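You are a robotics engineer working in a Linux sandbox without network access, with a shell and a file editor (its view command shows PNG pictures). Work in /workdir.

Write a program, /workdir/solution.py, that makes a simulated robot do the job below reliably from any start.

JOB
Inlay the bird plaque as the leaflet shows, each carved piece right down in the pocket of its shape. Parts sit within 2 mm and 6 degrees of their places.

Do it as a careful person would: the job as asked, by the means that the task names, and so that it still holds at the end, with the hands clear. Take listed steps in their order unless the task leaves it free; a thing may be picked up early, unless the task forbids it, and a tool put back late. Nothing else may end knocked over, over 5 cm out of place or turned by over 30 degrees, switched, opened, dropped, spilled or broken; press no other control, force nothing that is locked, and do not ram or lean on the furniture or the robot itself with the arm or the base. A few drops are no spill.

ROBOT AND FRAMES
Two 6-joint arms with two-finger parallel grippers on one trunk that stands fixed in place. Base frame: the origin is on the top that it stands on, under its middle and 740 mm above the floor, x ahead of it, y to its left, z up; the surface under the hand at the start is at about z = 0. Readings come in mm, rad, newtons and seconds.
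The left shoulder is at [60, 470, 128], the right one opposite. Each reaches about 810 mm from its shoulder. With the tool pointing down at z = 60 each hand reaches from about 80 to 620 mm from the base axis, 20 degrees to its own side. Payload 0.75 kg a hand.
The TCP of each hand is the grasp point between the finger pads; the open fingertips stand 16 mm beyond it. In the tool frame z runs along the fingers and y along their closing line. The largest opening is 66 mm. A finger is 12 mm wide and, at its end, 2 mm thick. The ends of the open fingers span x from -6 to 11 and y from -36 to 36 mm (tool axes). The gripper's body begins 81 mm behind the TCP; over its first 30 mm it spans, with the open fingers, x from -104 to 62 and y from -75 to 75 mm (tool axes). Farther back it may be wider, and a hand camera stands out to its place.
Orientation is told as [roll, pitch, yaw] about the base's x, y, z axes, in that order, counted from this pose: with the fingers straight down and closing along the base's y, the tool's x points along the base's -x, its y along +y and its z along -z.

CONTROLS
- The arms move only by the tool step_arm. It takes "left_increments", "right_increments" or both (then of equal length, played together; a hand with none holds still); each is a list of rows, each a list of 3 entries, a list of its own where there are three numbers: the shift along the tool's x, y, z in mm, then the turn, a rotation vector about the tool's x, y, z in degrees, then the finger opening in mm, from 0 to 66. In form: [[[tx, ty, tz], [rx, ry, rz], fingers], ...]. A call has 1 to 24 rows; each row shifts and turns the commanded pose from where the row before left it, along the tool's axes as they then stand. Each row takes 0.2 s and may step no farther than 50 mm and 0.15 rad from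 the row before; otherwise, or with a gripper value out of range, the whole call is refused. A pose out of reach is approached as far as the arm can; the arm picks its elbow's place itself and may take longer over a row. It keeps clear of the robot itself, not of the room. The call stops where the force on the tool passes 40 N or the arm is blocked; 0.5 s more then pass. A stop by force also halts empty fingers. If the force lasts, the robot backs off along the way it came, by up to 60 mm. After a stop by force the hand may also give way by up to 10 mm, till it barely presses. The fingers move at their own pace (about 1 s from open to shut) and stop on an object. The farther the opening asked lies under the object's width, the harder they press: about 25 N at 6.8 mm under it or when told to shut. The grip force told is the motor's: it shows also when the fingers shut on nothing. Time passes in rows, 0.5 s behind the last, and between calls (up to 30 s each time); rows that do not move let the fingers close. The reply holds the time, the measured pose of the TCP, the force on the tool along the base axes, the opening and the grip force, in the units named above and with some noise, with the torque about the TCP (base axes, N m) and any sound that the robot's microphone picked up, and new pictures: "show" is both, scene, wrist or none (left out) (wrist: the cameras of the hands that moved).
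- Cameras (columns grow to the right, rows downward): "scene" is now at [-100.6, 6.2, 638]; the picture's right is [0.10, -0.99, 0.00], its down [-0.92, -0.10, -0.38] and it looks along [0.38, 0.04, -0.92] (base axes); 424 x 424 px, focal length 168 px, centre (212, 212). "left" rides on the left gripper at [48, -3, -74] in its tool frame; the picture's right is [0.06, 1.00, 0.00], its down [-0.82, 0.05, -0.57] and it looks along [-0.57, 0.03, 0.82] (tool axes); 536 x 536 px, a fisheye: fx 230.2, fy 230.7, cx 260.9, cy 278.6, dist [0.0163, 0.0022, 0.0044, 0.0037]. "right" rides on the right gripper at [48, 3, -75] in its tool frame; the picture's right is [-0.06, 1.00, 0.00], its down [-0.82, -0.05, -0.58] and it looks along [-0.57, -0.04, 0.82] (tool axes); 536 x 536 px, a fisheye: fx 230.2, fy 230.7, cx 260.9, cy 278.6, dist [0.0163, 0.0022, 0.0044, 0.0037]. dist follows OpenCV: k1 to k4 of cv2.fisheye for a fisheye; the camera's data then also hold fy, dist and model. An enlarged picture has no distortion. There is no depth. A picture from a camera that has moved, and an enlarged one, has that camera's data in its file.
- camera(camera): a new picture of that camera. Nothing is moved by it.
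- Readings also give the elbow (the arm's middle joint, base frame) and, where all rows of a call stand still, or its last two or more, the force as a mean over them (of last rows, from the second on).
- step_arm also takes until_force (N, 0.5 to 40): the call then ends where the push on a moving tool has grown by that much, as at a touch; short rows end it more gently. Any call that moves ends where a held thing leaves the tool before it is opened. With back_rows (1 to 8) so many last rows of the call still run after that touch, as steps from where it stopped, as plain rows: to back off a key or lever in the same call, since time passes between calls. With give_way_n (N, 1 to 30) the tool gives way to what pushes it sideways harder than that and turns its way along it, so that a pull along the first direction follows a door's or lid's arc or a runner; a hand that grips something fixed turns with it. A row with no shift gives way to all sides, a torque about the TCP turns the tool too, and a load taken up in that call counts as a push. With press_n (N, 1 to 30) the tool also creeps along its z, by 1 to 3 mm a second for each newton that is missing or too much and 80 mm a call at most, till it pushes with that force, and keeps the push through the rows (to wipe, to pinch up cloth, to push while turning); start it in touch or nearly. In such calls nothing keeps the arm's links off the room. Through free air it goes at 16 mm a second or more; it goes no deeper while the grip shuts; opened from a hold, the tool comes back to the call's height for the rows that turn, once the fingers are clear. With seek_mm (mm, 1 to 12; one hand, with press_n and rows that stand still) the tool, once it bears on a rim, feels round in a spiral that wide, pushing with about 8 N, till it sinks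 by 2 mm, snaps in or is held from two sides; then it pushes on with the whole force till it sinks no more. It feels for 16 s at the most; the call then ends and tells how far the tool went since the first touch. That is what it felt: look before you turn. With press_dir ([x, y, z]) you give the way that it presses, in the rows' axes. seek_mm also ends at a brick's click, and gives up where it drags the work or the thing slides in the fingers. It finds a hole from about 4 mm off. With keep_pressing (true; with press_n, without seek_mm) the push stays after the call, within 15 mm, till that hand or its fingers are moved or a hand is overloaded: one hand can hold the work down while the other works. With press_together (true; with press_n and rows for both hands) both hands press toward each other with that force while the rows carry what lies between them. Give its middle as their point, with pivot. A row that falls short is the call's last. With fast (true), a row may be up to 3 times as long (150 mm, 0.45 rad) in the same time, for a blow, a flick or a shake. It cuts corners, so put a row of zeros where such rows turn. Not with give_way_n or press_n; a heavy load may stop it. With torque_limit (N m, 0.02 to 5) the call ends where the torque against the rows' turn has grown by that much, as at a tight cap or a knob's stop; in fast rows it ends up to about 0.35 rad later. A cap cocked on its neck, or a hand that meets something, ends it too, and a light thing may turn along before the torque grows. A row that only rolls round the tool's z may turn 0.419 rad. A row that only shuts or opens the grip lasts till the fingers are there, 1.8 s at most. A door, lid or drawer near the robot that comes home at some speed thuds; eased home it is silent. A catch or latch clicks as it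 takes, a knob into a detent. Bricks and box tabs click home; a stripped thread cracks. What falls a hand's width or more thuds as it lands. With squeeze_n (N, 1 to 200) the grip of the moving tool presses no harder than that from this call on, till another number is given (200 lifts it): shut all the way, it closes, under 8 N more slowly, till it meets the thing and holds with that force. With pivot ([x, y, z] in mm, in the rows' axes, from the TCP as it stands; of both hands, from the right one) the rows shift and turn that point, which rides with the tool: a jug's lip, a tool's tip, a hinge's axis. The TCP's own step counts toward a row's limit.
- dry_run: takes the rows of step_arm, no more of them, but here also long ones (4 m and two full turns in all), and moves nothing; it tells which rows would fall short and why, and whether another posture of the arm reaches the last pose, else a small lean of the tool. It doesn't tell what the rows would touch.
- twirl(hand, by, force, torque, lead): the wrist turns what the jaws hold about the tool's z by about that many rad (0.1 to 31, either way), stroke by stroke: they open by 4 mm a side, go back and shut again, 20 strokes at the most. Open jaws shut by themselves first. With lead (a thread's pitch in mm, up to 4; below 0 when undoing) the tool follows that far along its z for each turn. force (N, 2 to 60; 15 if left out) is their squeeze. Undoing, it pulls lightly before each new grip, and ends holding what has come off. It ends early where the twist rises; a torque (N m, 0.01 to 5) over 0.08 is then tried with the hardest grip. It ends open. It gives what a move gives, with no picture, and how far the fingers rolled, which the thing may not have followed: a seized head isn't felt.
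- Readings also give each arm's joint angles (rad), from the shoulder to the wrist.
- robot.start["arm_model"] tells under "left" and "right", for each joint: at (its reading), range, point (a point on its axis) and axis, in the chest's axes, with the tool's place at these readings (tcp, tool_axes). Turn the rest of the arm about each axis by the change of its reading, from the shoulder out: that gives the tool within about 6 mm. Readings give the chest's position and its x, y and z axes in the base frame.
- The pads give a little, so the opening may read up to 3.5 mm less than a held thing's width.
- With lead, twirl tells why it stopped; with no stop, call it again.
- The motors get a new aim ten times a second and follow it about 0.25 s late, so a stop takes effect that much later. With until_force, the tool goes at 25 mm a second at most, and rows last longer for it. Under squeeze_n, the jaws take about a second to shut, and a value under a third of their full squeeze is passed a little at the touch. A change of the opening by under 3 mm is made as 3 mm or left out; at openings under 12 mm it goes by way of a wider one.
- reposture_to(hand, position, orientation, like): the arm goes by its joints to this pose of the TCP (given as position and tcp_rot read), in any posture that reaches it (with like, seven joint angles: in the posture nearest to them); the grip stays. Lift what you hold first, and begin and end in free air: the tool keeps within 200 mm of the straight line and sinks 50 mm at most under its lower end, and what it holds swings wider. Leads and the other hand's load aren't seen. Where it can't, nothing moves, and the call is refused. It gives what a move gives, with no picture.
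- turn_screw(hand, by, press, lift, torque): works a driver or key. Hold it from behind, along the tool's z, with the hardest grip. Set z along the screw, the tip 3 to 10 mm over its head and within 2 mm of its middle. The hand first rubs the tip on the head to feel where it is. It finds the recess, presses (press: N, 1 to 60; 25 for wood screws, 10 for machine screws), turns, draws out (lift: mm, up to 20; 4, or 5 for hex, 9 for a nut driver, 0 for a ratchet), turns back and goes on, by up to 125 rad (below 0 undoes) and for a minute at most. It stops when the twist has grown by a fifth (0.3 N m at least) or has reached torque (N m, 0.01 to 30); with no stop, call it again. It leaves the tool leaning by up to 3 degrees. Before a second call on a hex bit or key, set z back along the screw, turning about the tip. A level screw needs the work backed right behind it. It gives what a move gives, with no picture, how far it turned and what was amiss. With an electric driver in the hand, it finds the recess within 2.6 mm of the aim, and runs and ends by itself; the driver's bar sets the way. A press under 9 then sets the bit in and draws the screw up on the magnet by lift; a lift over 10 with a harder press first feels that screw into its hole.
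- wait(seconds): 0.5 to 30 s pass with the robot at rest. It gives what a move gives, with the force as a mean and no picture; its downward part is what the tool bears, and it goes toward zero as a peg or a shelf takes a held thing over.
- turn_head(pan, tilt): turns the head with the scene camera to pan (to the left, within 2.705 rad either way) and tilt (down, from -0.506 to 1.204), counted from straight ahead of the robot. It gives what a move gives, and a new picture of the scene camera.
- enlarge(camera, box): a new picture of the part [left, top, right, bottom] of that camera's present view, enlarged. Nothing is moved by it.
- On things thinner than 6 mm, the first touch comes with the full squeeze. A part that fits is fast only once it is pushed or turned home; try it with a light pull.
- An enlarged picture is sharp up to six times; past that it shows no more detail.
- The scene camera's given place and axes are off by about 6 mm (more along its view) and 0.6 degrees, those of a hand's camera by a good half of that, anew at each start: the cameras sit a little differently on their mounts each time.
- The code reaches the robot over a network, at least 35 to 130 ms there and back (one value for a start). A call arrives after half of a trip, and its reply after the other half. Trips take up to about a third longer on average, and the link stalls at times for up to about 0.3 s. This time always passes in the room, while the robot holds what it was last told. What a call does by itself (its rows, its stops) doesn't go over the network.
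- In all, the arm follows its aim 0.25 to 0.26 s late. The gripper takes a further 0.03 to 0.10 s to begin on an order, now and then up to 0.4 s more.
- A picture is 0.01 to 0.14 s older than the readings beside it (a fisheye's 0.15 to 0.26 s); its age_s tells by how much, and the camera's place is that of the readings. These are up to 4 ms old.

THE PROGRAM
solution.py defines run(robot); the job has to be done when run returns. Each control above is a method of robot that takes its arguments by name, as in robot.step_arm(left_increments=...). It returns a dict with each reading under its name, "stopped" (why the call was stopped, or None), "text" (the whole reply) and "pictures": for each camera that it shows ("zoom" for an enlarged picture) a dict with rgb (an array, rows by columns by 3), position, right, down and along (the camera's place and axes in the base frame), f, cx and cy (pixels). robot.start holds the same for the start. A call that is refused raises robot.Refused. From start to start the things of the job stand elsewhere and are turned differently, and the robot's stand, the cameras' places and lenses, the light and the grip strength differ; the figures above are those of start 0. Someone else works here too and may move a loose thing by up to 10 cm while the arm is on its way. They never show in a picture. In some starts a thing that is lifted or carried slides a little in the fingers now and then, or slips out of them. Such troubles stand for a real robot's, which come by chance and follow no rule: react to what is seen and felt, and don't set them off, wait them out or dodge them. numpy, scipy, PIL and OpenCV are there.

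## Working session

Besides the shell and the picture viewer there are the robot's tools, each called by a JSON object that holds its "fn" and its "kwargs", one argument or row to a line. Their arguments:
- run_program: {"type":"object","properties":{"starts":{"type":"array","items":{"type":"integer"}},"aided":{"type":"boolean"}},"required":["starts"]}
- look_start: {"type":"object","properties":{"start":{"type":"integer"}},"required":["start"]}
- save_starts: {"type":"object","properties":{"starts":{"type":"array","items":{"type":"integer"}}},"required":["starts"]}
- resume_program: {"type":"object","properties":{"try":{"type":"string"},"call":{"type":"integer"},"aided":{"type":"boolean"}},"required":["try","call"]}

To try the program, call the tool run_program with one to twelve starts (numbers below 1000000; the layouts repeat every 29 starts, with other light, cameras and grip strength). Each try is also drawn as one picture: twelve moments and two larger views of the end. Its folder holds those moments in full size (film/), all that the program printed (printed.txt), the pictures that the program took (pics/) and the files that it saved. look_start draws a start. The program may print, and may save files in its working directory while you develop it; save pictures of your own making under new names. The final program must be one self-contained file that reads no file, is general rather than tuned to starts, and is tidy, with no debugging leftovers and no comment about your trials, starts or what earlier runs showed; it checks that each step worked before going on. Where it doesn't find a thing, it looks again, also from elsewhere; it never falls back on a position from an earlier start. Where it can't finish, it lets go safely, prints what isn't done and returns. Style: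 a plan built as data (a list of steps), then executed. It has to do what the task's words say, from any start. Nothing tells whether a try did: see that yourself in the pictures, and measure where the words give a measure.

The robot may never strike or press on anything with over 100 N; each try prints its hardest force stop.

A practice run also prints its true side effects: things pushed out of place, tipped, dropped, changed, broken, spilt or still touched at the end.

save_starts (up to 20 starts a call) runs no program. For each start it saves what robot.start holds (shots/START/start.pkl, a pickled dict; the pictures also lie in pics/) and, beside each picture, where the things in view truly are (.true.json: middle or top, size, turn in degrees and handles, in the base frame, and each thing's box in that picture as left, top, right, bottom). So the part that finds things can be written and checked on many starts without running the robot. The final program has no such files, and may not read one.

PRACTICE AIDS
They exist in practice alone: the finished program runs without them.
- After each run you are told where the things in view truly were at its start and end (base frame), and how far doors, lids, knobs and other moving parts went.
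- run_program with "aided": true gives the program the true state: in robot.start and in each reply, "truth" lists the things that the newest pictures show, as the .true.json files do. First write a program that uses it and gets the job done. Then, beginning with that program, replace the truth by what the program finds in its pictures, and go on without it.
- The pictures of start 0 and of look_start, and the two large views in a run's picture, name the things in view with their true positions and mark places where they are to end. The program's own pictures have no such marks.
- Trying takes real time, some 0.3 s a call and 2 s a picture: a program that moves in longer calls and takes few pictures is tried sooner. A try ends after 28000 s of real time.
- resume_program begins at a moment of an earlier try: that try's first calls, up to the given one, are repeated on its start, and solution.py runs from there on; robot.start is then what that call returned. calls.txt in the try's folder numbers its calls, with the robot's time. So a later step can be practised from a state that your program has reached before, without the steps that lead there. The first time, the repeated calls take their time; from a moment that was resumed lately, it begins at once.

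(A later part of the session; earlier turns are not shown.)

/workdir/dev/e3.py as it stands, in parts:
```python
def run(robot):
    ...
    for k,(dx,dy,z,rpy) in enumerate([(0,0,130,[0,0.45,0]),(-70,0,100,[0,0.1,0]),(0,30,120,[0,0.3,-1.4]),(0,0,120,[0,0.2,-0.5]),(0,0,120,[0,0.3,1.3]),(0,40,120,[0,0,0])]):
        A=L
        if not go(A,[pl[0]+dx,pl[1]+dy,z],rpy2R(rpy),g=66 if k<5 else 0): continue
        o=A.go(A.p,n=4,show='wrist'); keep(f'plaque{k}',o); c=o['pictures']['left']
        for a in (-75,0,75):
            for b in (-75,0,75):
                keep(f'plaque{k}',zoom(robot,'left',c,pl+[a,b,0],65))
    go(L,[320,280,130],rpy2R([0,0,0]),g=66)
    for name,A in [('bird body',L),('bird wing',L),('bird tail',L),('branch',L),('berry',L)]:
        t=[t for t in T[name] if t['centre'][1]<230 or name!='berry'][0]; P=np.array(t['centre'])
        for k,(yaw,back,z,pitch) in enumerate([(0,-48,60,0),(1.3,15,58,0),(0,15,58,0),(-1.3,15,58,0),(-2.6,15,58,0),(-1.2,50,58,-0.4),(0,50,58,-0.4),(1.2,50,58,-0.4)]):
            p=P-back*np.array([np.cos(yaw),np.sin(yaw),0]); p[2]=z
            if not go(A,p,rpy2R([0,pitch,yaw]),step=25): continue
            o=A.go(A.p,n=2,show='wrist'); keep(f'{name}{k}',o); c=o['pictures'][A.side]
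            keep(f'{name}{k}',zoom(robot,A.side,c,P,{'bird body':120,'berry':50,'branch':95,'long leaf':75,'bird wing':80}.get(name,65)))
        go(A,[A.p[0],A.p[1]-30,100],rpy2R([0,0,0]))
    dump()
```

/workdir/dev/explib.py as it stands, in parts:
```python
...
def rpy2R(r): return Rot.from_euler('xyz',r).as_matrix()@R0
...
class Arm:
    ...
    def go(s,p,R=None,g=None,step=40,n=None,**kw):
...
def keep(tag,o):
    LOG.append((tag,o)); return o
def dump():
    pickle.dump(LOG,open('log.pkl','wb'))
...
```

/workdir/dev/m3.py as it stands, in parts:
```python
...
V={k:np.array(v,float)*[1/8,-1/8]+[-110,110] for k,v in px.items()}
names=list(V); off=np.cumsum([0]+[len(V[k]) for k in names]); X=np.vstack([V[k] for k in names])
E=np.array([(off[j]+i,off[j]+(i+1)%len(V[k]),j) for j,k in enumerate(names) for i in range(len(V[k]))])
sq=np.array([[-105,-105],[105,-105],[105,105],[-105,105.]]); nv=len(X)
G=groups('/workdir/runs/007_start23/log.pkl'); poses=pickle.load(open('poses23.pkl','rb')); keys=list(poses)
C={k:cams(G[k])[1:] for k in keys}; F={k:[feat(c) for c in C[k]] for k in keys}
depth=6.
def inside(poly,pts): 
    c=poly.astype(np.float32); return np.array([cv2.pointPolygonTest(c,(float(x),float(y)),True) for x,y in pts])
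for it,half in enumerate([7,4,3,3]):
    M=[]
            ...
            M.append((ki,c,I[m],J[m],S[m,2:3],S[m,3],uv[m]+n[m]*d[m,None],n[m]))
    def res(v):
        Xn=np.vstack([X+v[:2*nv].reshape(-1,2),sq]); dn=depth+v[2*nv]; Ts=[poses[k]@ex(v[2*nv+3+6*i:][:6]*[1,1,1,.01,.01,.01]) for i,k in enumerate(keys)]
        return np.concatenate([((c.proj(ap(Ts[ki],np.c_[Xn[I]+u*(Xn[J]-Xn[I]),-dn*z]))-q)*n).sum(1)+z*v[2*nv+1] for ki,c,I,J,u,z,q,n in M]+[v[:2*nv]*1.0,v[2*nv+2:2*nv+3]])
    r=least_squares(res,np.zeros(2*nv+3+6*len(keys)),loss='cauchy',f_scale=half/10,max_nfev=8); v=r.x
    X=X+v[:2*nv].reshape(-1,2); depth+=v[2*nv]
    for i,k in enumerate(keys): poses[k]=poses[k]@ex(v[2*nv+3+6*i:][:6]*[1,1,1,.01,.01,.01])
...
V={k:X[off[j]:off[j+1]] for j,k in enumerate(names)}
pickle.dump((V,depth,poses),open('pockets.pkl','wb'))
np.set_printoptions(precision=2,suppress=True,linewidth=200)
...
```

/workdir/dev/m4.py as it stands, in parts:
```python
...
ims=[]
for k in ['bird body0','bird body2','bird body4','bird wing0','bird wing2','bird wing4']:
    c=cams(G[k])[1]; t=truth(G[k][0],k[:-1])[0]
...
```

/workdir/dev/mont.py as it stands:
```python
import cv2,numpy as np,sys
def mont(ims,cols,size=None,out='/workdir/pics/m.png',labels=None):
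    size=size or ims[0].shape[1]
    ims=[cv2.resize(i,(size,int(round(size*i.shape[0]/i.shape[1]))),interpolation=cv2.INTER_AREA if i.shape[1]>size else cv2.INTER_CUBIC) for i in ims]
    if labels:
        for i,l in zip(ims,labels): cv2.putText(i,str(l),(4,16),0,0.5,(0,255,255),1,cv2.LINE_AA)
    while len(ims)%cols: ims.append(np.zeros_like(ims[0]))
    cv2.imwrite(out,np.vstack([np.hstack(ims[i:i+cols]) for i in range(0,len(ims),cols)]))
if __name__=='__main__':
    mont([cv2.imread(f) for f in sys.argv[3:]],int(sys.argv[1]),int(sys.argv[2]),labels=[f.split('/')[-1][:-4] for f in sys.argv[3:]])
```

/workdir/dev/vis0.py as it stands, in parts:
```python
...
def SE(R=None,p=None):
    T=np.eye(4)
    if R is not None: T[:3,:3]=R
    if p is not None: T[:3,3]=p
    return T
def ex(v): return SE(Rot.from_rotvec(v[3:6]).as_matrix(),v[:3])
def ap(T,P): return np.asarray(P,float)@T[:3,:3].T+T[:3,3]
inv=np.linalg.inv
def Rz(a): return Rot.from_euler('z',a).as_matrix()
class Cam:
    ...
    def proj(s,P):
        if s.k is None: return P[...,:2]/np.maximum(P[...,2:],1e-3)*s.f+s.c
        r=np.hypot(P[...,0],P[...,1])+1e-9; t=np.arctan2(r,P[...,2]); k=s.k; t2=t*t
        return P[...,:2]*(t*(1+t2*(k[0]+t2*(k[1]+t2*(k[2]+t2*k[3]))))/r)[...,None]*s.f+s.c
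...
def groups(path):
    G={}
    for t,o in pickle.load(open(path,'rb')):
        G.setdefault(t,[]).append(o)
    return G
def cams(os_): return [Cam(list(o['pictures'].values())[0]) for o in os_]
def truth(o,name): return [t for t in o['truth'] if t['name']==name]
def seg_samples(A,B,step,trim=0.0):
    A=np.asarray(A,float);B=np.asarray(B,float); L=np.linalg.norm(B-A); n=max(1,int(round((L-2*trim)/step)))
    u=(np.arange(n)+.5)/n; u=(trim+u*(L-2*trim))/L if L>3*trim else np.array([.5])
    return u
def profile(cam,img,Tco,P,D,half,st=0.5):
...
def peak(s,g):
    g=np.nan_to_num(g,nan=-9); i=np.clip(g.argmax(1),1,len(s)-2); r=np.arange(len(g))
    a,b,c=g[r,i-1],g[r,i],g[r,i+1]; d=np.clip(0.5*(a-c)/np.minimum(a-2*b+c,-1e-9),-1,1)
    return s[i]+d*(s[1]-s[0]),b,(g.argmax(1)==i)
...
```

View /workdir/pics/m.png

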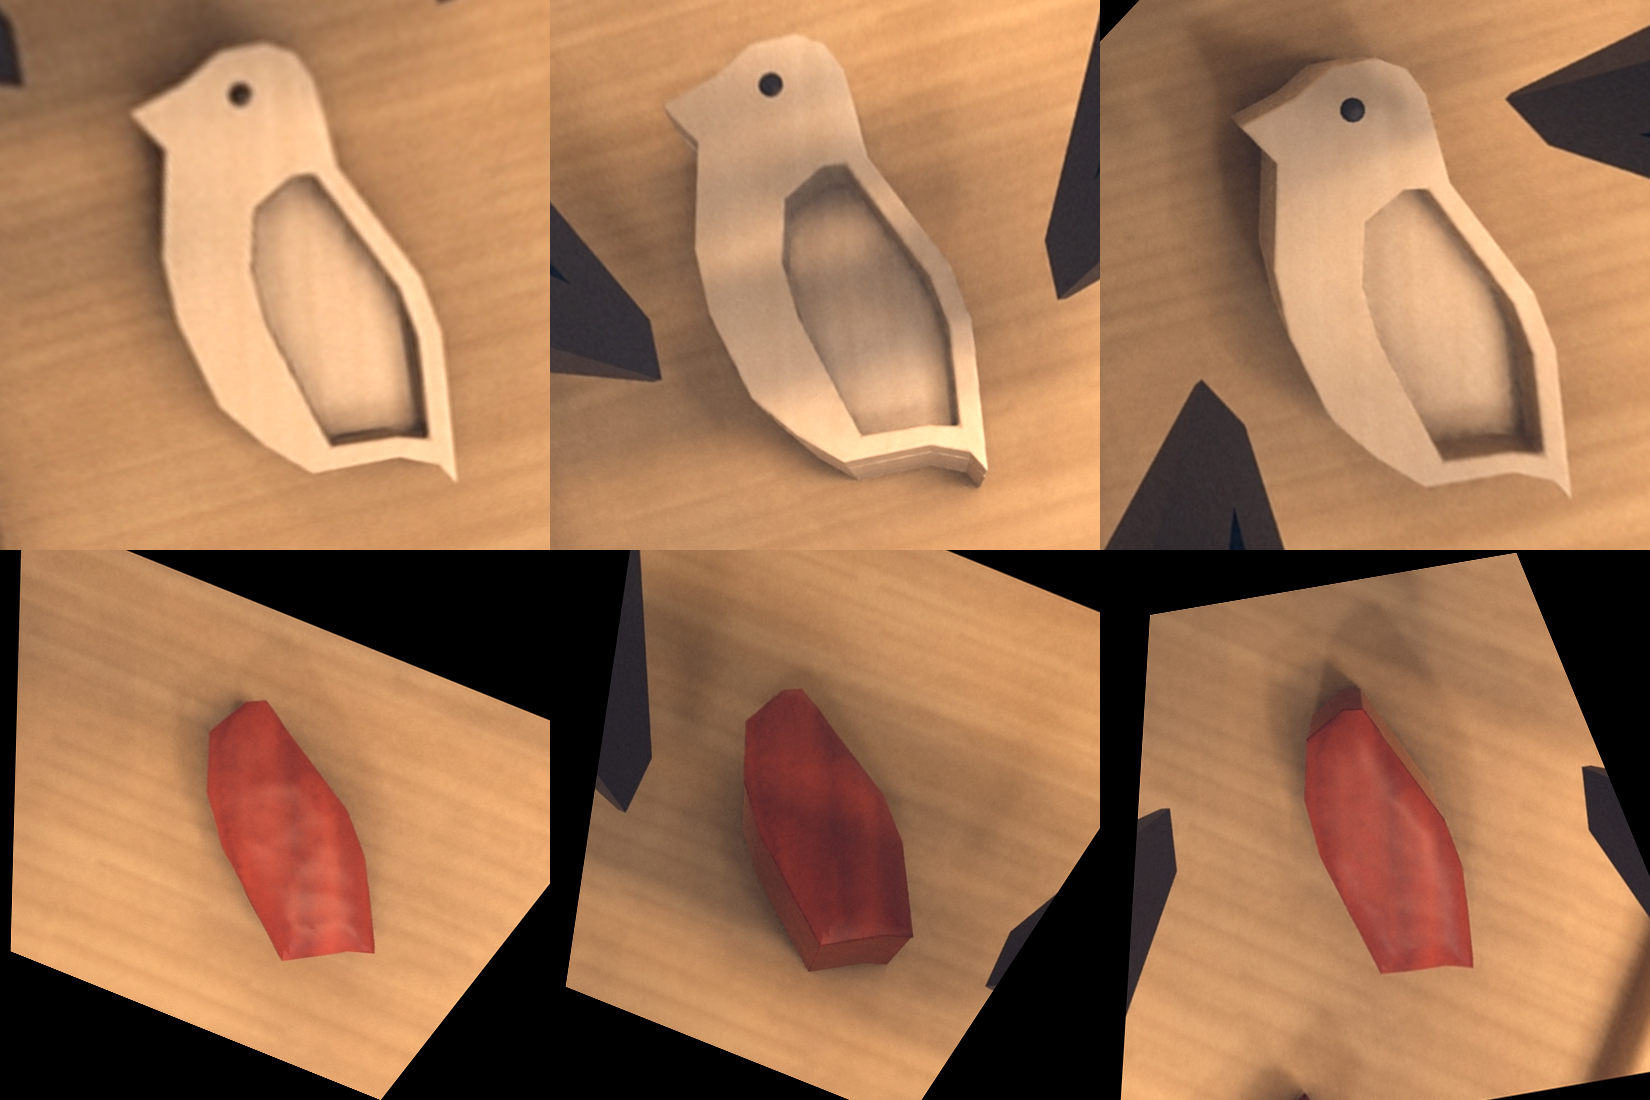

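```bash
cd /workdir/dev; cat >> vis0.py <<'E'
def cen(P):
    Q=np.roll(P,-1,0); w=P[:,0]*Q[:,1]-P[:,1]*Q[:,0]; return ((P+Q)*w[:,None]).sum(0)/(3*w.sum())
def R2(a): return np.array([[np.cos(a),-np.sin(a)],[np.sin(a),np.cos(a)]])
def inset(P,c):
    d=np.roll(P,-1,0)-P; d/=np.linalg.norm(d,axis=1,keepdims=True); n=np.c_[-d[:,1],d[:,0]]; m=np.roll(n,1,0)
    return P+c*(n+m)/(1+(n*m).sum(1))[:,None]
def inside(poly,pts): 
    c=poly.astype(np.float32); return np.array([cv2.pointPolygonTest(c,(float(x),float(y)),True) for x,y in pts])
E
python3 - <<'E'
s=open('m3.py').read()
s=s.replace("names=list(V);","""V0=pickle.load(open('pockets.pkl','rb'))[0]
V.update({k:V0[k] for k in V0 if k[0] not in 'SB'})
def kabsch(A,B):
    a,b=A-A.mean(0),B-B.mean(0); t=np.arctan2((a[:,0]*b[:,1]-a[:,1]*b[:,0]).sum(),(a*b).sum()); return a@R2(t).T+B.mean(0),t
def share(V):
    for ks in (['L1','L2','L3'],['S1','S2','S3']):
        M=np.mean([kabsch(V[k],V[ks[0]])[0] for k in ks],0)
        for k in ks: V[k]=kabsch(M,V[k])[0]
    for k in ['B1','B2']: V[k]=V[k].mean(0)+9.61*np.c_[np.cos(a),np.sin(a)]
    return V
V=share(V)
names=list(V);""")
s=s.replace("poses=pickle.load(open('poses23.pkl','rb'))","poses=pickle.load(open('pockets.pkl','rb'))[2]").replace("depth=6.","depth=5.56").replace("[7,4,3,3]","[4,3,3,3]")
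s=s.replace("def res(v):\n        Xn=np.vstack([X+v[:2*nv].reshape(-1,2),sq])","def sh(X):\n        W=share({k:X[off[j]:off[j+1]] for j,k in enumerate(names)}); return np.vstack([W[k] for k in names])\n    def res(v):\n        Xn=np.vstack([sh(X+v[:2*nv].reshape(-1,2)),sq])").replace("X=X+v[:2*nv].reshape(-1,2);","X=sh(X+v[:2*nv].reshape(-1,2));").replace("open('pockets.pkl','wb')","open('pockets2.pkl','wb')").replace("v[:2*nv]*1.0","v[:2*nv]*2.0")
open('m3b.py','w').write(s)
E
python3 m3b.py | cut -c1-400
cat > m5.py <<'E'
from vis0 import *
np.set_printoptions(precision=2,suppress=True,linewidth=200)
V,depth,poses=pickle.load(open('pockets2.pkl','rb'))
def canon(P,i,j):
    d=P[i]-P[j]; a=np.arctan2(d[1],d[0]); return (P-cen(P))@R2(a)
a=np.arange(16)*np.pi/8
wingpx=np.array([(847,163),(824,165),(786,197),(783,263),(797,318),(862,436),(930,424),(959,427),(950,325),(932,275)],float)
bp=inset(V['body'],.6); sc=np.linalg.norm(bp[0]-bp[6])/np.hypot(666-853,107-466)
W=(wingpx-[666,107])*[sc,-sc]; d=np.array([853-666,107-466.]); e=bp[6]-bp[0]; W=W@R2(np.arctan2(e[1],e[0])-np.arctan2(d[1],d[0])).T+bp[0]
G=groups('/workdir/runs/007_start23/log.pkl'); G.update({k:v for k,v in groups('/workdir/runs/006_start0/log.pkl').items() if 'leaf' in k})
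def verts(O,h,H,hd):
    X=[np.c_[O,np.full(len(O),h)],np.c_[O,np.zeros(len(O))]]
    if H is not None: X+=[np.c_[H,np.full(len(H),h)],np.c_[H,np.full(len(H),h-hd)]]
    return np.vstack(X)
def edges(O,h,H,eye,step):
    n=len(O); d=np.roll(O,-1,0)-O; no=np.c_[d[:,1],-d[:,0]]/np.linalg.norm(d,axis=1)[:,None]; fr=((eye[:2]-O)*no).sum(1)/eye[2]
    X=verts(O,h,H,6); S=[]
    def add(i,j,ty):
        for u in seg_samples(X[i],X[j],step,0.6): S.append((i,j,u,ty))
    for i in range(n):
        j=(i+1)%n
        if fr[i]<0: add(i,j,0)
        if fr[i]>0.08: add(i,j,1); add(n+i,n+j,2)
        if fr[i]*fr[i-1]<0 and max(fr[i],fr[i-1])>0.05: add(i,n+i,3)
    if H is not None:
        for i in range(len(H)): add(2*n+i,2*n+(i+1)%len(H),4)
    return np.array(S)
def pts(X,S):
    I,J=S[:,0].astype(int),S[:,1].astype(int); D=X[J]-X[I]; return X[I]+S[:,2:3]*D,D/np.linalg.norm(D,axis=1)[:,None]
def cgrad(c,img,T,P,D,half):
    g=0
    for ch in range(3):
        uv,n,s,pr=profile(c,img[ch],T,P,D,half); g=g+np.gradient(pr,s,axis=1)**2
    return uv,n,s,np.sqrt(g)
def coarse(c,T0,O,h,H,yaws):
    im=cv2.resize(np.log(c.rgb.astype(np.float32)+10),None,fx=.25,fy=.25,interpolation=cv2.INTER_AREA)
    gx,gy=cv2.Sobel(im,-1,1,0)/8,cv2.Sobel(im,-1,0,1)/8; maps=[]
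    for k in range(8):
        g=np.linalg.norm(gx*np.cos(k*np.pi/8)+gy*np.sin(k*np.pi/8),axis=2); o=np.linalg.norm(-gx*np.sin(k*np.pi/8)+gy*np.cos(k*np.pi/8),axis=2); g=np.maximum(g-o,0)
        maps.append(np.pad(cv2.GaussianBlur(g/(g+0.03),(0,0),.7),100))
    best=(0,)
    for y in yaws:
      for dz in (-4,0,4):
        T=T0@ex([0,0,0,0,0,y]); T[:3,3]*=1+dz/100; P,D=pts(verts(O,h,H,6),edges(O,h,H,inv(T)[:3,3],2)); uv=c.proj(ap(T,P)); t=c.proj(ap(T,P+.1*D))-uv
        k=np.round((np.arctan2(t[:,1],t[:,0])+np.pi/2)/(np.pi/8)).astype(int)%8; q=np.round((uv+.5)/4-.5).astype(int)+100
        sc=sum(maps[kk][v-30:v+31,u-30:u+31] for kk,(u,v) in zip(k,q))/len(k)
        if sc.max()>best[0]:
            j,i=np.unravel_index(sc.argmax(),sc.shape); best=(sc.max(),T,uv+4*np.array([i-30,j-30]),P,y)
    _,T,q,P,y=best
    r=least_squares(lambda v:(c.proj(ap(T@ex(np.r_[v[:3],0,0,v[3]]),P))-q).ravel(),np.zeros(4)); v=r.x
    return T@ex(np.r_[v[:3],0,0,v[3]]),best[0],y
out={}; ims=[]
for name,PO,h,yaw0 in [('bird body',V['body'],20,0),('bird wing',None,18,0),('bird tail',V['tail'],18,0),('branch',V['branch'],17,0),('berry',9.61*np.c_[np.cos(a),np.sin(a)],18,0),('long leaf',canon(V['L2'],0,4),18,90),('short leaf',canon(V['S1'],0,4),18,90)]:
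    if name=='bird wing': PO=Wfit
    c0=cen(PO); PO=PO-c0; H=W-c0 if name=='bird body' else None; cl=.6
    views=[]
    for k in G:
        if k[:-1]!=name: continue
        c=cams(G[k])[1]
        if c.f[0]<300: continue
        ts=truth(G[k][0],name); t=min(ts,key=lambda t:np.linalg.norm(c.proj(ap(inv(c.T),t['centre']))-268))
        T0=inv(c.T)@SE(Rz(np.radians(t['yaw']+yaw0)),[*t['centre'][:2],6])
        yaws=np.radians(np.arange(-14,15,3)); yaws=np.r_[yaws,yaws+np.pi] if 'leaf' in name else yaws
        T,s,y=coarse(c,T0,inset(PO,cl),h,H,yaws); 
        views.append([c,T,[cv2.GaussianBlur(c.rgb[...,ch].astype(np.float32),(0,0),0.9) for ch in range(3)],T.copy(),k,round(np.degrees(y))])
    for it,half in enumerate([12,8,5,4,3,3]):
        M=[]; O=inset(PO,cl)
        for c,T,img,*_ in views:
            S=edges(O,h,H,inv(T)[:3,3],0.7); P,D=pts(verts(O,h,H,6),S); uv,n,s,g=cgrad(c,img,T,P,D,half); d,b,okk=peak(s,g); m=okk&(b>2)
            M.append((c,S[m],uv[m]+n[m]*d[m,None],n[m]))
        nh=0 if H is None else 2*len(H)
        def res(v):
            X=verts(inset(PO,cl+v[0]*(name!='berry')),h+v[1],None if H is None else H+v[2:2+nh].reshape(-1,2),6); R=[]
            for i,(c,S,q,n) in enumerate(M):
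                w=v[2+nh+6*i:][:6]; R.append(((c.proj(ap(views[i][1]@ex(w*[1,1,1,.02,.02,.02]),pts(X,S)[0]))-q)*n).sum(1))
            return np.concatenate(R+[v[:2+nh]*(30 if it<2 else 1),v[2+nh:]*.3])
        r=least_squares(res,np.zeros(2+nh+6*len(M)),loss='cauchy',f_scale=half/6,max_nfev=10); v=r.x
        cl+=v[0]*(name!='berry'); h+=v[1]
        if H is not None: H=H+v[2:2+nh].reshape(-1,2)
        for i in range(len(M)): views[i][1]=views[i][1]@ex(v[2+nh+6*i:][:6]*[1,1,1,.02,.02,.02])
    ty=np.concatenate([m[1][:,3] for m in M]); f=r.fun[:len(ty)]
    print(name,'c',round(cl,3),'h',round(h,2),'res',np.median(np.abs(f)).round(2),[(k,np.median(f[ty==k]).round(2),np.median(np.abs(f[ty==k])).round(2)) for k in range(5) if (ty==k).any()],[v[5] for v in views])
    print('   tilt vs readings',[np.degrees(Rot.from_matrix((v[3][:3,:3].T@v[1][:3,:3])).as_rotvec())[:2].round(1).tolist() for v in views])
    if H is not None: Wfit=H+c0; print(Wfit.round(2).tolist())
    out[name]=(PO,cl,h,[(v[4],v[1]) for v in views])
    for c,T,*_ in views[1:5:2]:
        im=np.clip(c.rgb[...,::-1]*1.4,0,255).astype(np.uint8); O=inset(PO,cl)
        for u,v in c.proj(ap(T,pts(verts(O,h,H,6),edges(O,h,H,inv(T)[:3,3],1.5))[0])): cv2.circle(im,(int(u*16),int(v*16)),16,(255,255,0),-1,cv2.LINE_AA,4)
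        ims.append(im)
pickle.dump((out,Wfit),open('pieces.pkl','wb')); mont(ims,5,380)
E
time python3 m5.py | sed 's/np.float64//g'
```

```text
8502 0.1017400422328214 depth 5.554196877909846 bias 0.09508946946747325 1.4322038373243036
8196 0.0938604503101339 depth 5.549167307199078 bias 0.0862639515951011 0.03428735810440763
8190 0.09378389069591705 depth 5.5487627530524835 bias 0.08649725659007104 0.026630662239839887
8187 0.09340639739456322 depth 5.548481023621641 bias 0.08538073095319755 0.024979871369092674
body [[-37.44, 46.03], [-30.72, 38.09], [-32.49, 18.02], [-30.31, 5.2], [-23.07, -11.49], [-14.7, -19.31], [-5.91, -24.95], [10.84, -22.62], [18.3, -24.56], [22.06, -30.2], [20.42, 0.82], [17.03, 11.8], [2.59, 33.23], [-0.98, 50.19], [-4.23, 55.32], [-10.79, 58.0], [-19.06, 56.86], [-26.56, 51.05]]
tail [[9.02, -32.11], [16.39, -60.81], [27.74, -62.63], [39.17, -62.63], [24.58, -32.11]]
branch [[-65.01, -27.72], [-68.3, -35.83], [-66.07, -42.62], [-29.41, -48.77], [-4.27, -48.19], [-0.68, -38.89], [-27.96, -32.93]]
L1 [[-73.49, 46.41], [-78.08, 30.89], [-78.02, 15.17], [-70.93, 0.37], [-60.79, -8.87], [-55.8, 3.48], [-56.13, 18.06], [-61.93, 31.98]]
L2 [[80.23, 84.48], [65.38, 78.03], [53.37, 67.89], [46.58, 52.95], [46.01, 39.24], [58.68, 43.35], [69.65, 52.96], [76.59, 66.35]]
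L3 [[86.99, -65.51], [84.62, -49.5], [77.95, -35.27], [65.29, -24.82], [52.2, -20.71], [52.87, -34.01], [59.3, -47.1], [70.43, -57.29]]
S1 [[-78.66, 88.23], [-79.75, 73.44], [-74.42, 62.25], [-64.29, 56.81], [-55.29, 56.76], [-51.82, 68.05], [-55.48, 80.49], [-66.7, 87.58]]
S2 [[88.09, 12.6], [75.15, 19.84], [62.76, 19.73], [53.55, 12.85], [49.7, 4.71], [58.47, -3.2], [71.29, -5.14], [82.46, 2.04]]
S3 [[-82.26, -86.71], [-67.46, -87.78], [-56.29, -82.43], [-50.87, -72.29], [-50.83, -63.29], [-62.13, -59.84], [-74.56, -63.53], [-81.63, -74.76]]
B1 [[29.58, 77.91], [28.85, 81.59], [26.76, 84.71], [23.64, 86.79], [19.97, 87.52], [16.29, 86.79], [13.17, 84.71], [11.09, 81.59], [10.36, 77.91], [11.09, 74.23], [13.17, 71.12], [16.29, 69.03], [19.97, 68.3], [23.64, 69.03], [26.76, 71.12], [28.85, 74.23]]
B2 [[-2.4, -77.99], [-3.13, -74.32], [-5.21, -71.2], [-8.33, -69.12], [-12.01, -68.38], [-15.68, -69.12], [-18.8, -71.2], [-20.88, -74.32], [-21.62, -77.99], [-20.88, -81.67], [-18.8, -84.79], [-15.68, -86.87], [-12.01, -87.6], [-8.33, -86.87], [-5.21, -84.79], [-3.13, -81.67]]
bird body c 0.663 h 19.34 res 0.14 [(0, (-0.05), (0.11)), (1, (-0.03), (0.15)), (2, (-0.02), (0.17)), (3, (-0.12), (0.5)), (4, (-0.0), (0.12))] [4, 4, 4, 1, 4, 4, 1]
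   tilt vs readings [[-0.5, -1.3], [-0.2, -1.0], [0.4, -1.3], [0.2, -1.7], [0.3, -1.7], [-0.2, -1.9], [-0.2, -1.1]]
[[-2.24, 32.12], [-6.57, 32.06], [-14.17, 26.21], [-15.37, 14.24], [-12.88, 3.51], [-2.23, -19.61], [10.54, -18.3], [16.61, -18.94], [15.6, 0.11], [12.51, 9.81]]
bird wing c 0.67 h 16.82 res 0.2 [(0, (-0.02), (0.19)), (1, (-0.06), (0.27)), (2, (-0.01), (0.15)), (3, (-0.09), (0.33))] [4, 1, 4, 4, 4, 4, 4, 1]
   tilt vs readings [[-4.0, -2.0], [-1.7, -0.7], [-1.4, -0.8], [-1.0, -1.1], [-1.4, -0.3], [-1.7, -0.9], [-1.7, -0.7], [-1.8, -0.7]]
bird tail c 0.364 h 18.15 res 0.23 [(0, (-0.06), (0.23)), (1, (-0.12), (0.27)), (2, (-0.01), (0.15)), (3, (0.05), (0.3))] [1, 1, 4, 4, 1, 4, 4, 4]
   tilt vs readings [[-1.2, -3.1], [-0.2, -1.3], [-0.3, -1.2], [0.3, -1.4], [0.8, -1.9], [0.2, -1.8], [-0.3, -1.1], [0.0, -1.3]]
branch c 0.363 h 16.68 res 0.26 [(0, (-0.03), (0.27)), (1, (-0.06), (0.26)), (2, (-0.01), (0.23)), (3, (0.05), (0.27))] [13, 10, 13, 10, 10, 10]
   tilt vs readings [[-2.8, -12.3], [-1.1, -0.5], [0.1, -1.9], [-2.1, 0.8], [6.6, 7.6], [-0.8, -2.5]]
berry c 0.6 h 17.12 res 0.37 [(0, (-0.06), (0.32)), (1, (0.02), (0.23)), (2, (-0.12), (0.51)), (3, (-0.01), (0.44))] [1, -14, -14, -2, 10, -5, -14]
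   tilt vs readings [[-1.0, 4.2], [-2.0, -0.7], [-0.7, -0.2], [-0.3, -1.5], [-1.5, -1.3], [-0.6, -0.7], [-0.7, -0.8]]
long leaf c 0.37 h 17.16 res 0.2 [(0, (-0.03), (0.28)), (1, (-0.05), (0.18)), (2, (-0.01), (0.19)), (3, (-0.02), (0.11))] [-5, -5, -5, -2, -5, -8]
   tilt vs readings [[-2.6, 6.4], [1.6, 1.5], [2.0, 1.8], [1.0, 1.1], [1.3, 1.0], [2.3, 1.6]]
short leaf c 0.632 h 17.04 res 0.27 [(0, (-0.1), (0.36)), (1, (-0.03), (0.24)), (2, (0.04), (0.42)), (3, (0.05), (0.13))] [-2, -2, -2, 1, 1, -2]
   tilt vs readings [[1.0, -2.8], [1.6, 0.8], [2.7, 0.5], [0.5, 0.8], [1.3, 1.2], [2.5, 0.5]]
real	0m10.928s
user	0m19.747s
sys	0m0.206s
```

View /workdir/pics/m.png

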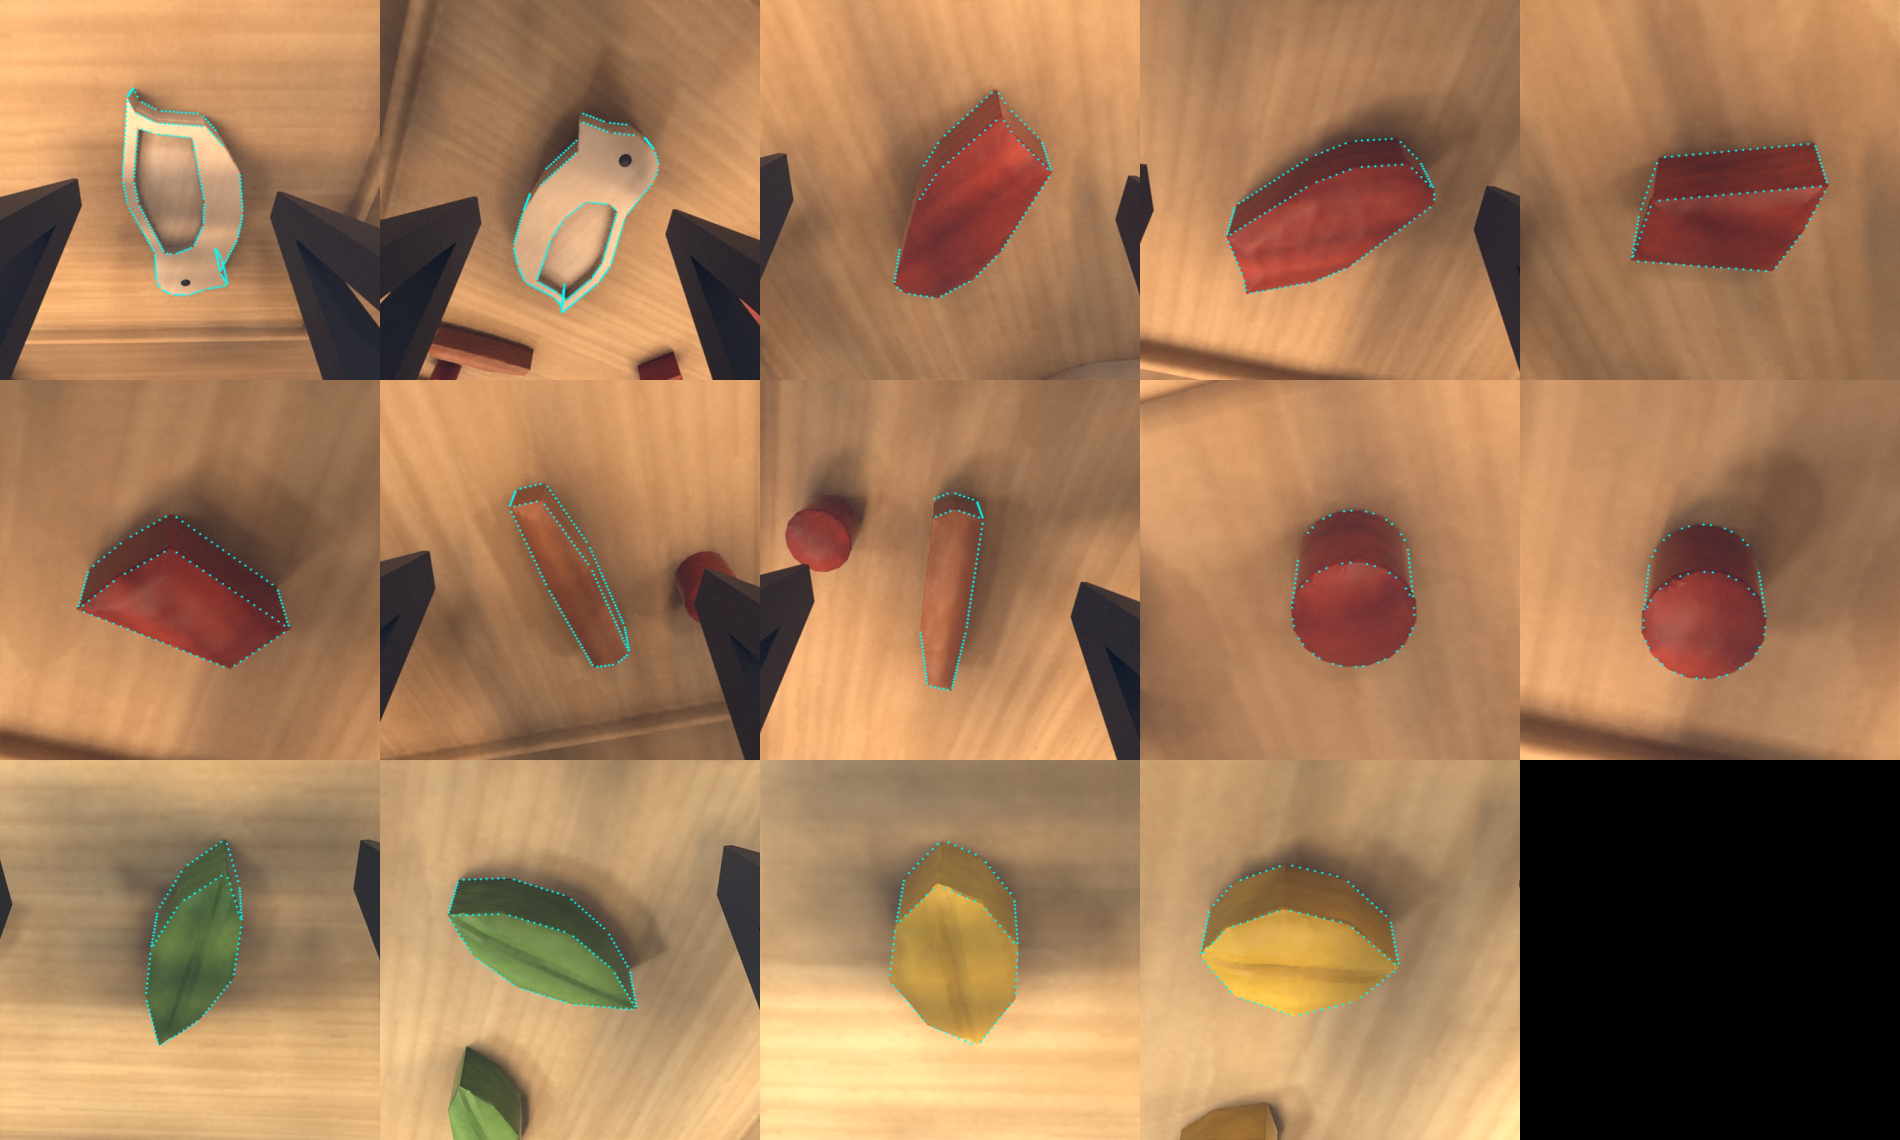

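```bash
cd /workdir; cat > dev/e4.py <<'E'
def run(robot):
    L=Arm(robot,'left'); Rr=Arm(robot,'right')
    Rr.go([330,-300,200],rpy2R([0,0,0]))
    L.go([300,70,120],rpy2R([0,0,0]),g=20)
    def st(tag,dp=(0,0,0),dr=(0,0,0),pic=False,n=1):
        o=L.go(L.p+dp,Rot.from_rotvec(np.radians(dr)).as_matrix()@L.R,n=n,**({'show':'wrist'} if pic else {}))
        o['cmd']=(L.p.copy(),L.R.copy()); keep(tag,o)
    st('down',(0,0,-55),pic=True,n=4)
    st('still',pic=True)
    o=robot.wait(seconds=3); o['cmd']=(L.p.copy(),L.R.copy()); keep('wait',o)
    for ax in range(3):
        d=np.eye(3)[ax]
        for sg,n in ((1,8),(-1,16),(1,8)):
            for i in range(n): st(f'ax{ax}',d*sg*1.0,pic=i%2==1)
    for sg,n in ((1,6),(-1,12),(1,6)):
        for i in range(n): st('yaw',dr=(0,0,.4*sg),pic=i%2==1)
    # decaying dither
    for k in range(4):
        st('jump',np.random.RandomState(k).randn(3)*[10,10,4]); 
        rows=[]
        prev=np.zeros(6)
        for j,a in enumerate([1,-.85,.7,-.55,.4,-.25,.12,0]):
            cur=a*np.array([4,4,4,1,1,1.]); d=cur-prev; prev=cur
            rows.append([list(map(float,d[:3])),list(map(float,d[3:])),20.])
        o=robot.step_arm(left_increments=rows,show='wrist'); o['cmd']=(L.p.copy(),L.R.copy()); keep('dither',o)
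    dump()
E
cat dev/explib.py dev/e4.py > solution.py
```

```text
(no output)
```

{"fn": "run_program", "kwargs": {
  "starts": [0],
  "aided": true
}}

```text
start 0: the program ran to its end; ended at 111 s after 133 calls; force stops 0; side effects: none; picture: runs/008_start0/film.png
truly, at the start (base frame, mm): walnut plaque middle [318.0, 22.0, 12.0], turned -77.0 degrees; bird body middle [401.0, 350.0, 16.0], turned -102.0 degrees; bird wing middle [411.0, 246.0, 15.0], turned -65.0 degrees; bird tail middle [325.0, 234.0, 16.0], turned -125.0 degrees; branch middle [281.0, 351.0, 15.0], turned -80.0 degrees; long leaf middle [396.0, -176.0, 15.0], turned -91.0 degrees; long leaf middle [395.0, -252.0, 15.0], turned -106.0 degrees; long leaf middle [393.0, -328.0, 15.0], turned -151.0 degrees; short leaf middle [291.0, -174.0, 15.0], turned -121.0 degrees; short leaf middle [291.0, -250.0, 15.0], turned -81.0 degrees; short leaf middle [289.0, -325.0, 15.0], turned -26.0 degrees; berry middle [119.0, 283.0, 9.0], turned -159.0 degrees; berry middle [260.0, 215.0, 15.0], turned -90.0 degrees; leaf tray middle [350.0, -252.0, 8.0], turned -91.0 degrees; bird tray middle [355.0, 305.0, 8.0], turned -90.0 degrees; leaflet middle [612.0, 25.0, 133.0], turned -90.0 degrees
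truly, at the end (base frame, mm): walnut plaque middle [318.0, 22.0, 12.0], turned -77.0 degrees; bird body middle [401.0, 350.0, 16.0], turned -102.0 degrees; bird wing middle [411.0, 246.0, 15.0], turned -65.0 degrees; bird tail middle [325.0, 234.0, 16.0], turned -125.0 degrees; branch middle [281.0, 351.0, 15.0], turned -80.0 degrees; long leaf middle [396.0, -176.0, 15.0], turned -91.0 degrees; long leaf middle [395.0, -252.0, 15.0], turned -106.0 degrees; long leaf middle [393.0, -328.0, 15.0], turned -151.0 degrees; short leaf middle [291.0, -174.0, 15.0], turned -121.0 degrees; short leaf middle [291.0, -250.0, 15.0], turned -81.0 degrees; short leaf middle [289.0, -325.0, 15.0], turned -26.0 degrees; berry middle [260.0, 215.0, 15.0], turned -90.0 degrees; leaf tray middle [350.0, -252.0, 8.0], turned -91.0 degrees; bird tray middle [355.0, 305.0, 8.0], turned -90.0 degrees; leaflet middle [612.0, 25.0, 133.0], turned -90.0 degrees; duster middle [321.0, -521.0, 19.0], its own corners [[269.0, -541.0, 7.0], [227.0, -470.0, 1.0], [317.0, -547.0, 44.0], [369.0, -599.0, 1.0]], 21% lying open
 None
left t 88.5 cmd [300.  70.  65.] [0.    0.    0.014] got [299.4, 71.0, 61.9] [0.012, 0.0, 0.025] F [0.1, 0.1, 0.4] w 20.0 None
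left t 89.3 cmd [300.  70.  65.] [0.    0.    0.007] got [298.6, 69.8, 62.0] [0.007, 0.003, 0.009] F [0.2, -1.2, 0.2] w 20.0 None
left t 90.0 cmd [300.  70.  65.] [0. 0. 0.] got [299.3, 70.3, 62.0] [0.009, 0.002, 0.005] F [1.0, -2.0, -0.9] w 20.0 None
left t 90.8 cmd [300.  70.  65.] [ 0.     0.    -0.007] got [299.0, 70.2, 62.0] [0.009, 0.003, 0.0] F [-0.1, 0.2, -0.2] w 20.0 None
left t 91.5 cmd [300.  70.  65.] [ 0.     0.    -0.014] got [299.2, 70.4, 62.1] [0.009, 0.002, -0.009] F [-0.7, 0.3, 0.3] w 20.0 None
left t 92.3 cmd [300.  70.  65.] [ 0.     0.    -0.021] got [298.7, 70.4, 62.3] [0.009, 0.005, -0.018] F [-0.5, 1.0, -1.0] w 20.0 None
left t 93.0 cmd [300.  70.  65.] [ 0.     0.    -0.028] got [299.4, 70.6, 62.2] [0.01, 0.001, -0.019] F [-1.0, 1.3, -0.1] w 20.0 None
left t 93.8 cmd [300.  70.  65.] [ 0.     0.    -0.035] got [298.9, 70.9, 62.3] [0.012, 0.004, -0.031] F [-0.3, 2.6, 0.0] w 20.0 None
left t 94.7 cmd [300.  70.  65.] [ 0.     0.    -0.042] got [299.7, 69.2, 62.6] [0.003, 0.0, -0.038] F [0.3, -0.5, -1.0] w 20.0 None
left t 95.4 cmd [300.  70.  65.] [ 0.     0.    -0.035] got [299.2, 69.5, 62.7] [0.005, 0.002, -0.04] F [0.1, -1.6, 0.2] w 20.0 None
left t 96.2 cmd [300.  70.  65.] [ 0.     0.    -0.028] got [300.1, 69.5, 62.7] [0.005, -0.002, -0.035] F [1.4, -2.1, -0.1] w 20.0 None
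left t 96.9 cmd [300.  70.  65.] [ 0.     0.    -0.021] got [299.9, 69.4, 62.7] [0.004, -0.001, -0.033] F [0.4, -1.4, -0.8] w 20.0 None
left t 97.7 cmd [300.  70.  65.] [ 0.     0.    -0.014] got [299.6, 69.2, 62.7] [0.003, 0.0, -0.024] F [0.8, -1.1, -1.4] w 20.0 None
left t 98.4 cmd [300.  70.  65.] [ 0.     0.    -0.007] got [299.3, 69.2, 62.8] [0.004, 0.002, -0.014] F [-0.2, -0.5, -1.1] w 20.0 None
left t 99.2 cmd [300.  70.  65.] [ 0.  0. -0.] got [299.3, 69.1, 62.8] [0.002, 0.002, -0.014] F [0.5, -1.0, -0.1] w 20.0 None
left t 100.0 cmd [317.6  74.   68.9] [ 0.  0. -0.] got [316.3, 77.6, 67.8] [0.004, 0.002, -0.002] F [-1.9, 2.6, -0.9] w 20.0 None
left t 102.8 cmd [333.9  67.9  66.8] [ 0.  0. -0.] got [330.3, 69.0, 67.6] [0.007, 0.002, 0.0] F [-2.3, 3.8, -0.1] w 20.0 None
left t 105.8 cmd [329.7  67.3  58.3] [ 0.  0. -0.] got [333.3, 65.9, 63.8] [-0.007, -0.005, -0.003] F [0.2, 0.1, 0.9] w 20.0 None
left t 108.7 cmd [347.6  71.7  58.6] [ 0.  0. -0.] got [345.4, 72.5, 58.8] [0.002, 0.0, 0.007] F [-1.6, 3.6, 0.0] w 20.0 None
```

```bash
mkdir -p /workdir/src; cd /workdir/dev; cat > m6.py <<'E'
from vis0 import *
V,depth,poses=pickle.load(open('pockets2.pkl','rb')); out,W=pickle.load(open('pieces.pkl','rb'))
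def canon(P,i,j):
    d=P[i]-P[j]; a=np.arctan2(d[1],d[0]); return (P-cen(P))@R2(a),cen(P),np.degrees(a)
def f(P): return '['+', '.join(f'({x:.2f}, {y:.2f})' for x,y in P)+']'
for k in ['body','tail','branch']: print(k,cen(V[k]).round(2),f(V[k]-cen(V[k]).round(2)))
print('wing',(cen(W)).round(2),(cen(W)-cen(V['body'])).round(2),f(W-cen(W).round(2)))
for k in ['L1','L2','L3','S1','S2','S3']:
    P,c,a=canon(V[k],0,4); print(k,c.round(2),round(a,2),f(P) if '1' in k else '')
E
python3 m6.py
```

```text
body [-7.53 13.47] [(-29.91, 32.56), (-23.19, 24.62), (-24.96, 4.55), (-22.78, -8.27), (-15.54, -24.96), (-7.17, -32.78), (1.62, -38.42), (18.37, -36.09), (25.83, -38.03), (29.59, -43.67), (27.95, -12.65), (24.56, -1.67), (10.12, 19.76), (6.55, 36.72), (3.30, 41.85), (-3.26, 44.53), (-11.53, 43.39), (-19.03, 37.58)]
tail [ 22.78 -48.04] [(-13.76, 15.93), (-6.39, -12.77), (4.96, -14.59), (16.39, -14.59), (1.80, 15.93)]
branch [-36.39 -39.39] [(-28.62, 11.67), (-31.91, 3.56), (-29.68, -3.23), (6.98, -9.38), (32.12, -8.80), (35.71, 0.50), (8.43, 6.46)]
wing [0.37 4.77] [ 7.9 -8.7] [(-2.61, 27.35), (-6.94, 27.29), (-14.54, 21.44), (-15.74, 9.47), (-13.25, -1.26), (-2.60, -24.38), (10.17, -23.07), (16.24, -23.71), (15.23, -4.66), (12.14, 5.04)]
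L1 [-67.19  17.79] 102.94 [(29.30, -0.27), (15.20, 7.68), (-0.13, 11.14), (-16.14, 7.55), (-27.42, -0.27), (-16.50, -7.90), (-2.22, -10.84), (12.65, -8.30)]
L2 [62.34 61.27] 52.9 
L3 [ 69.23 -42.2 ] -52.17 
S1 [-66.1   72.52] 126.59 [(20.10, 0.71), (8.87, 10.41), (-3.28, 12.79), (-13.69, 7.91), (-19.09, 0.71), (-12.10, -8.81), (0.07, -13.28), (12.45, -8.50)]
S2 [68.55  7.86] 11.61 
S3 [-66.57 -74.13] -143.31 
```

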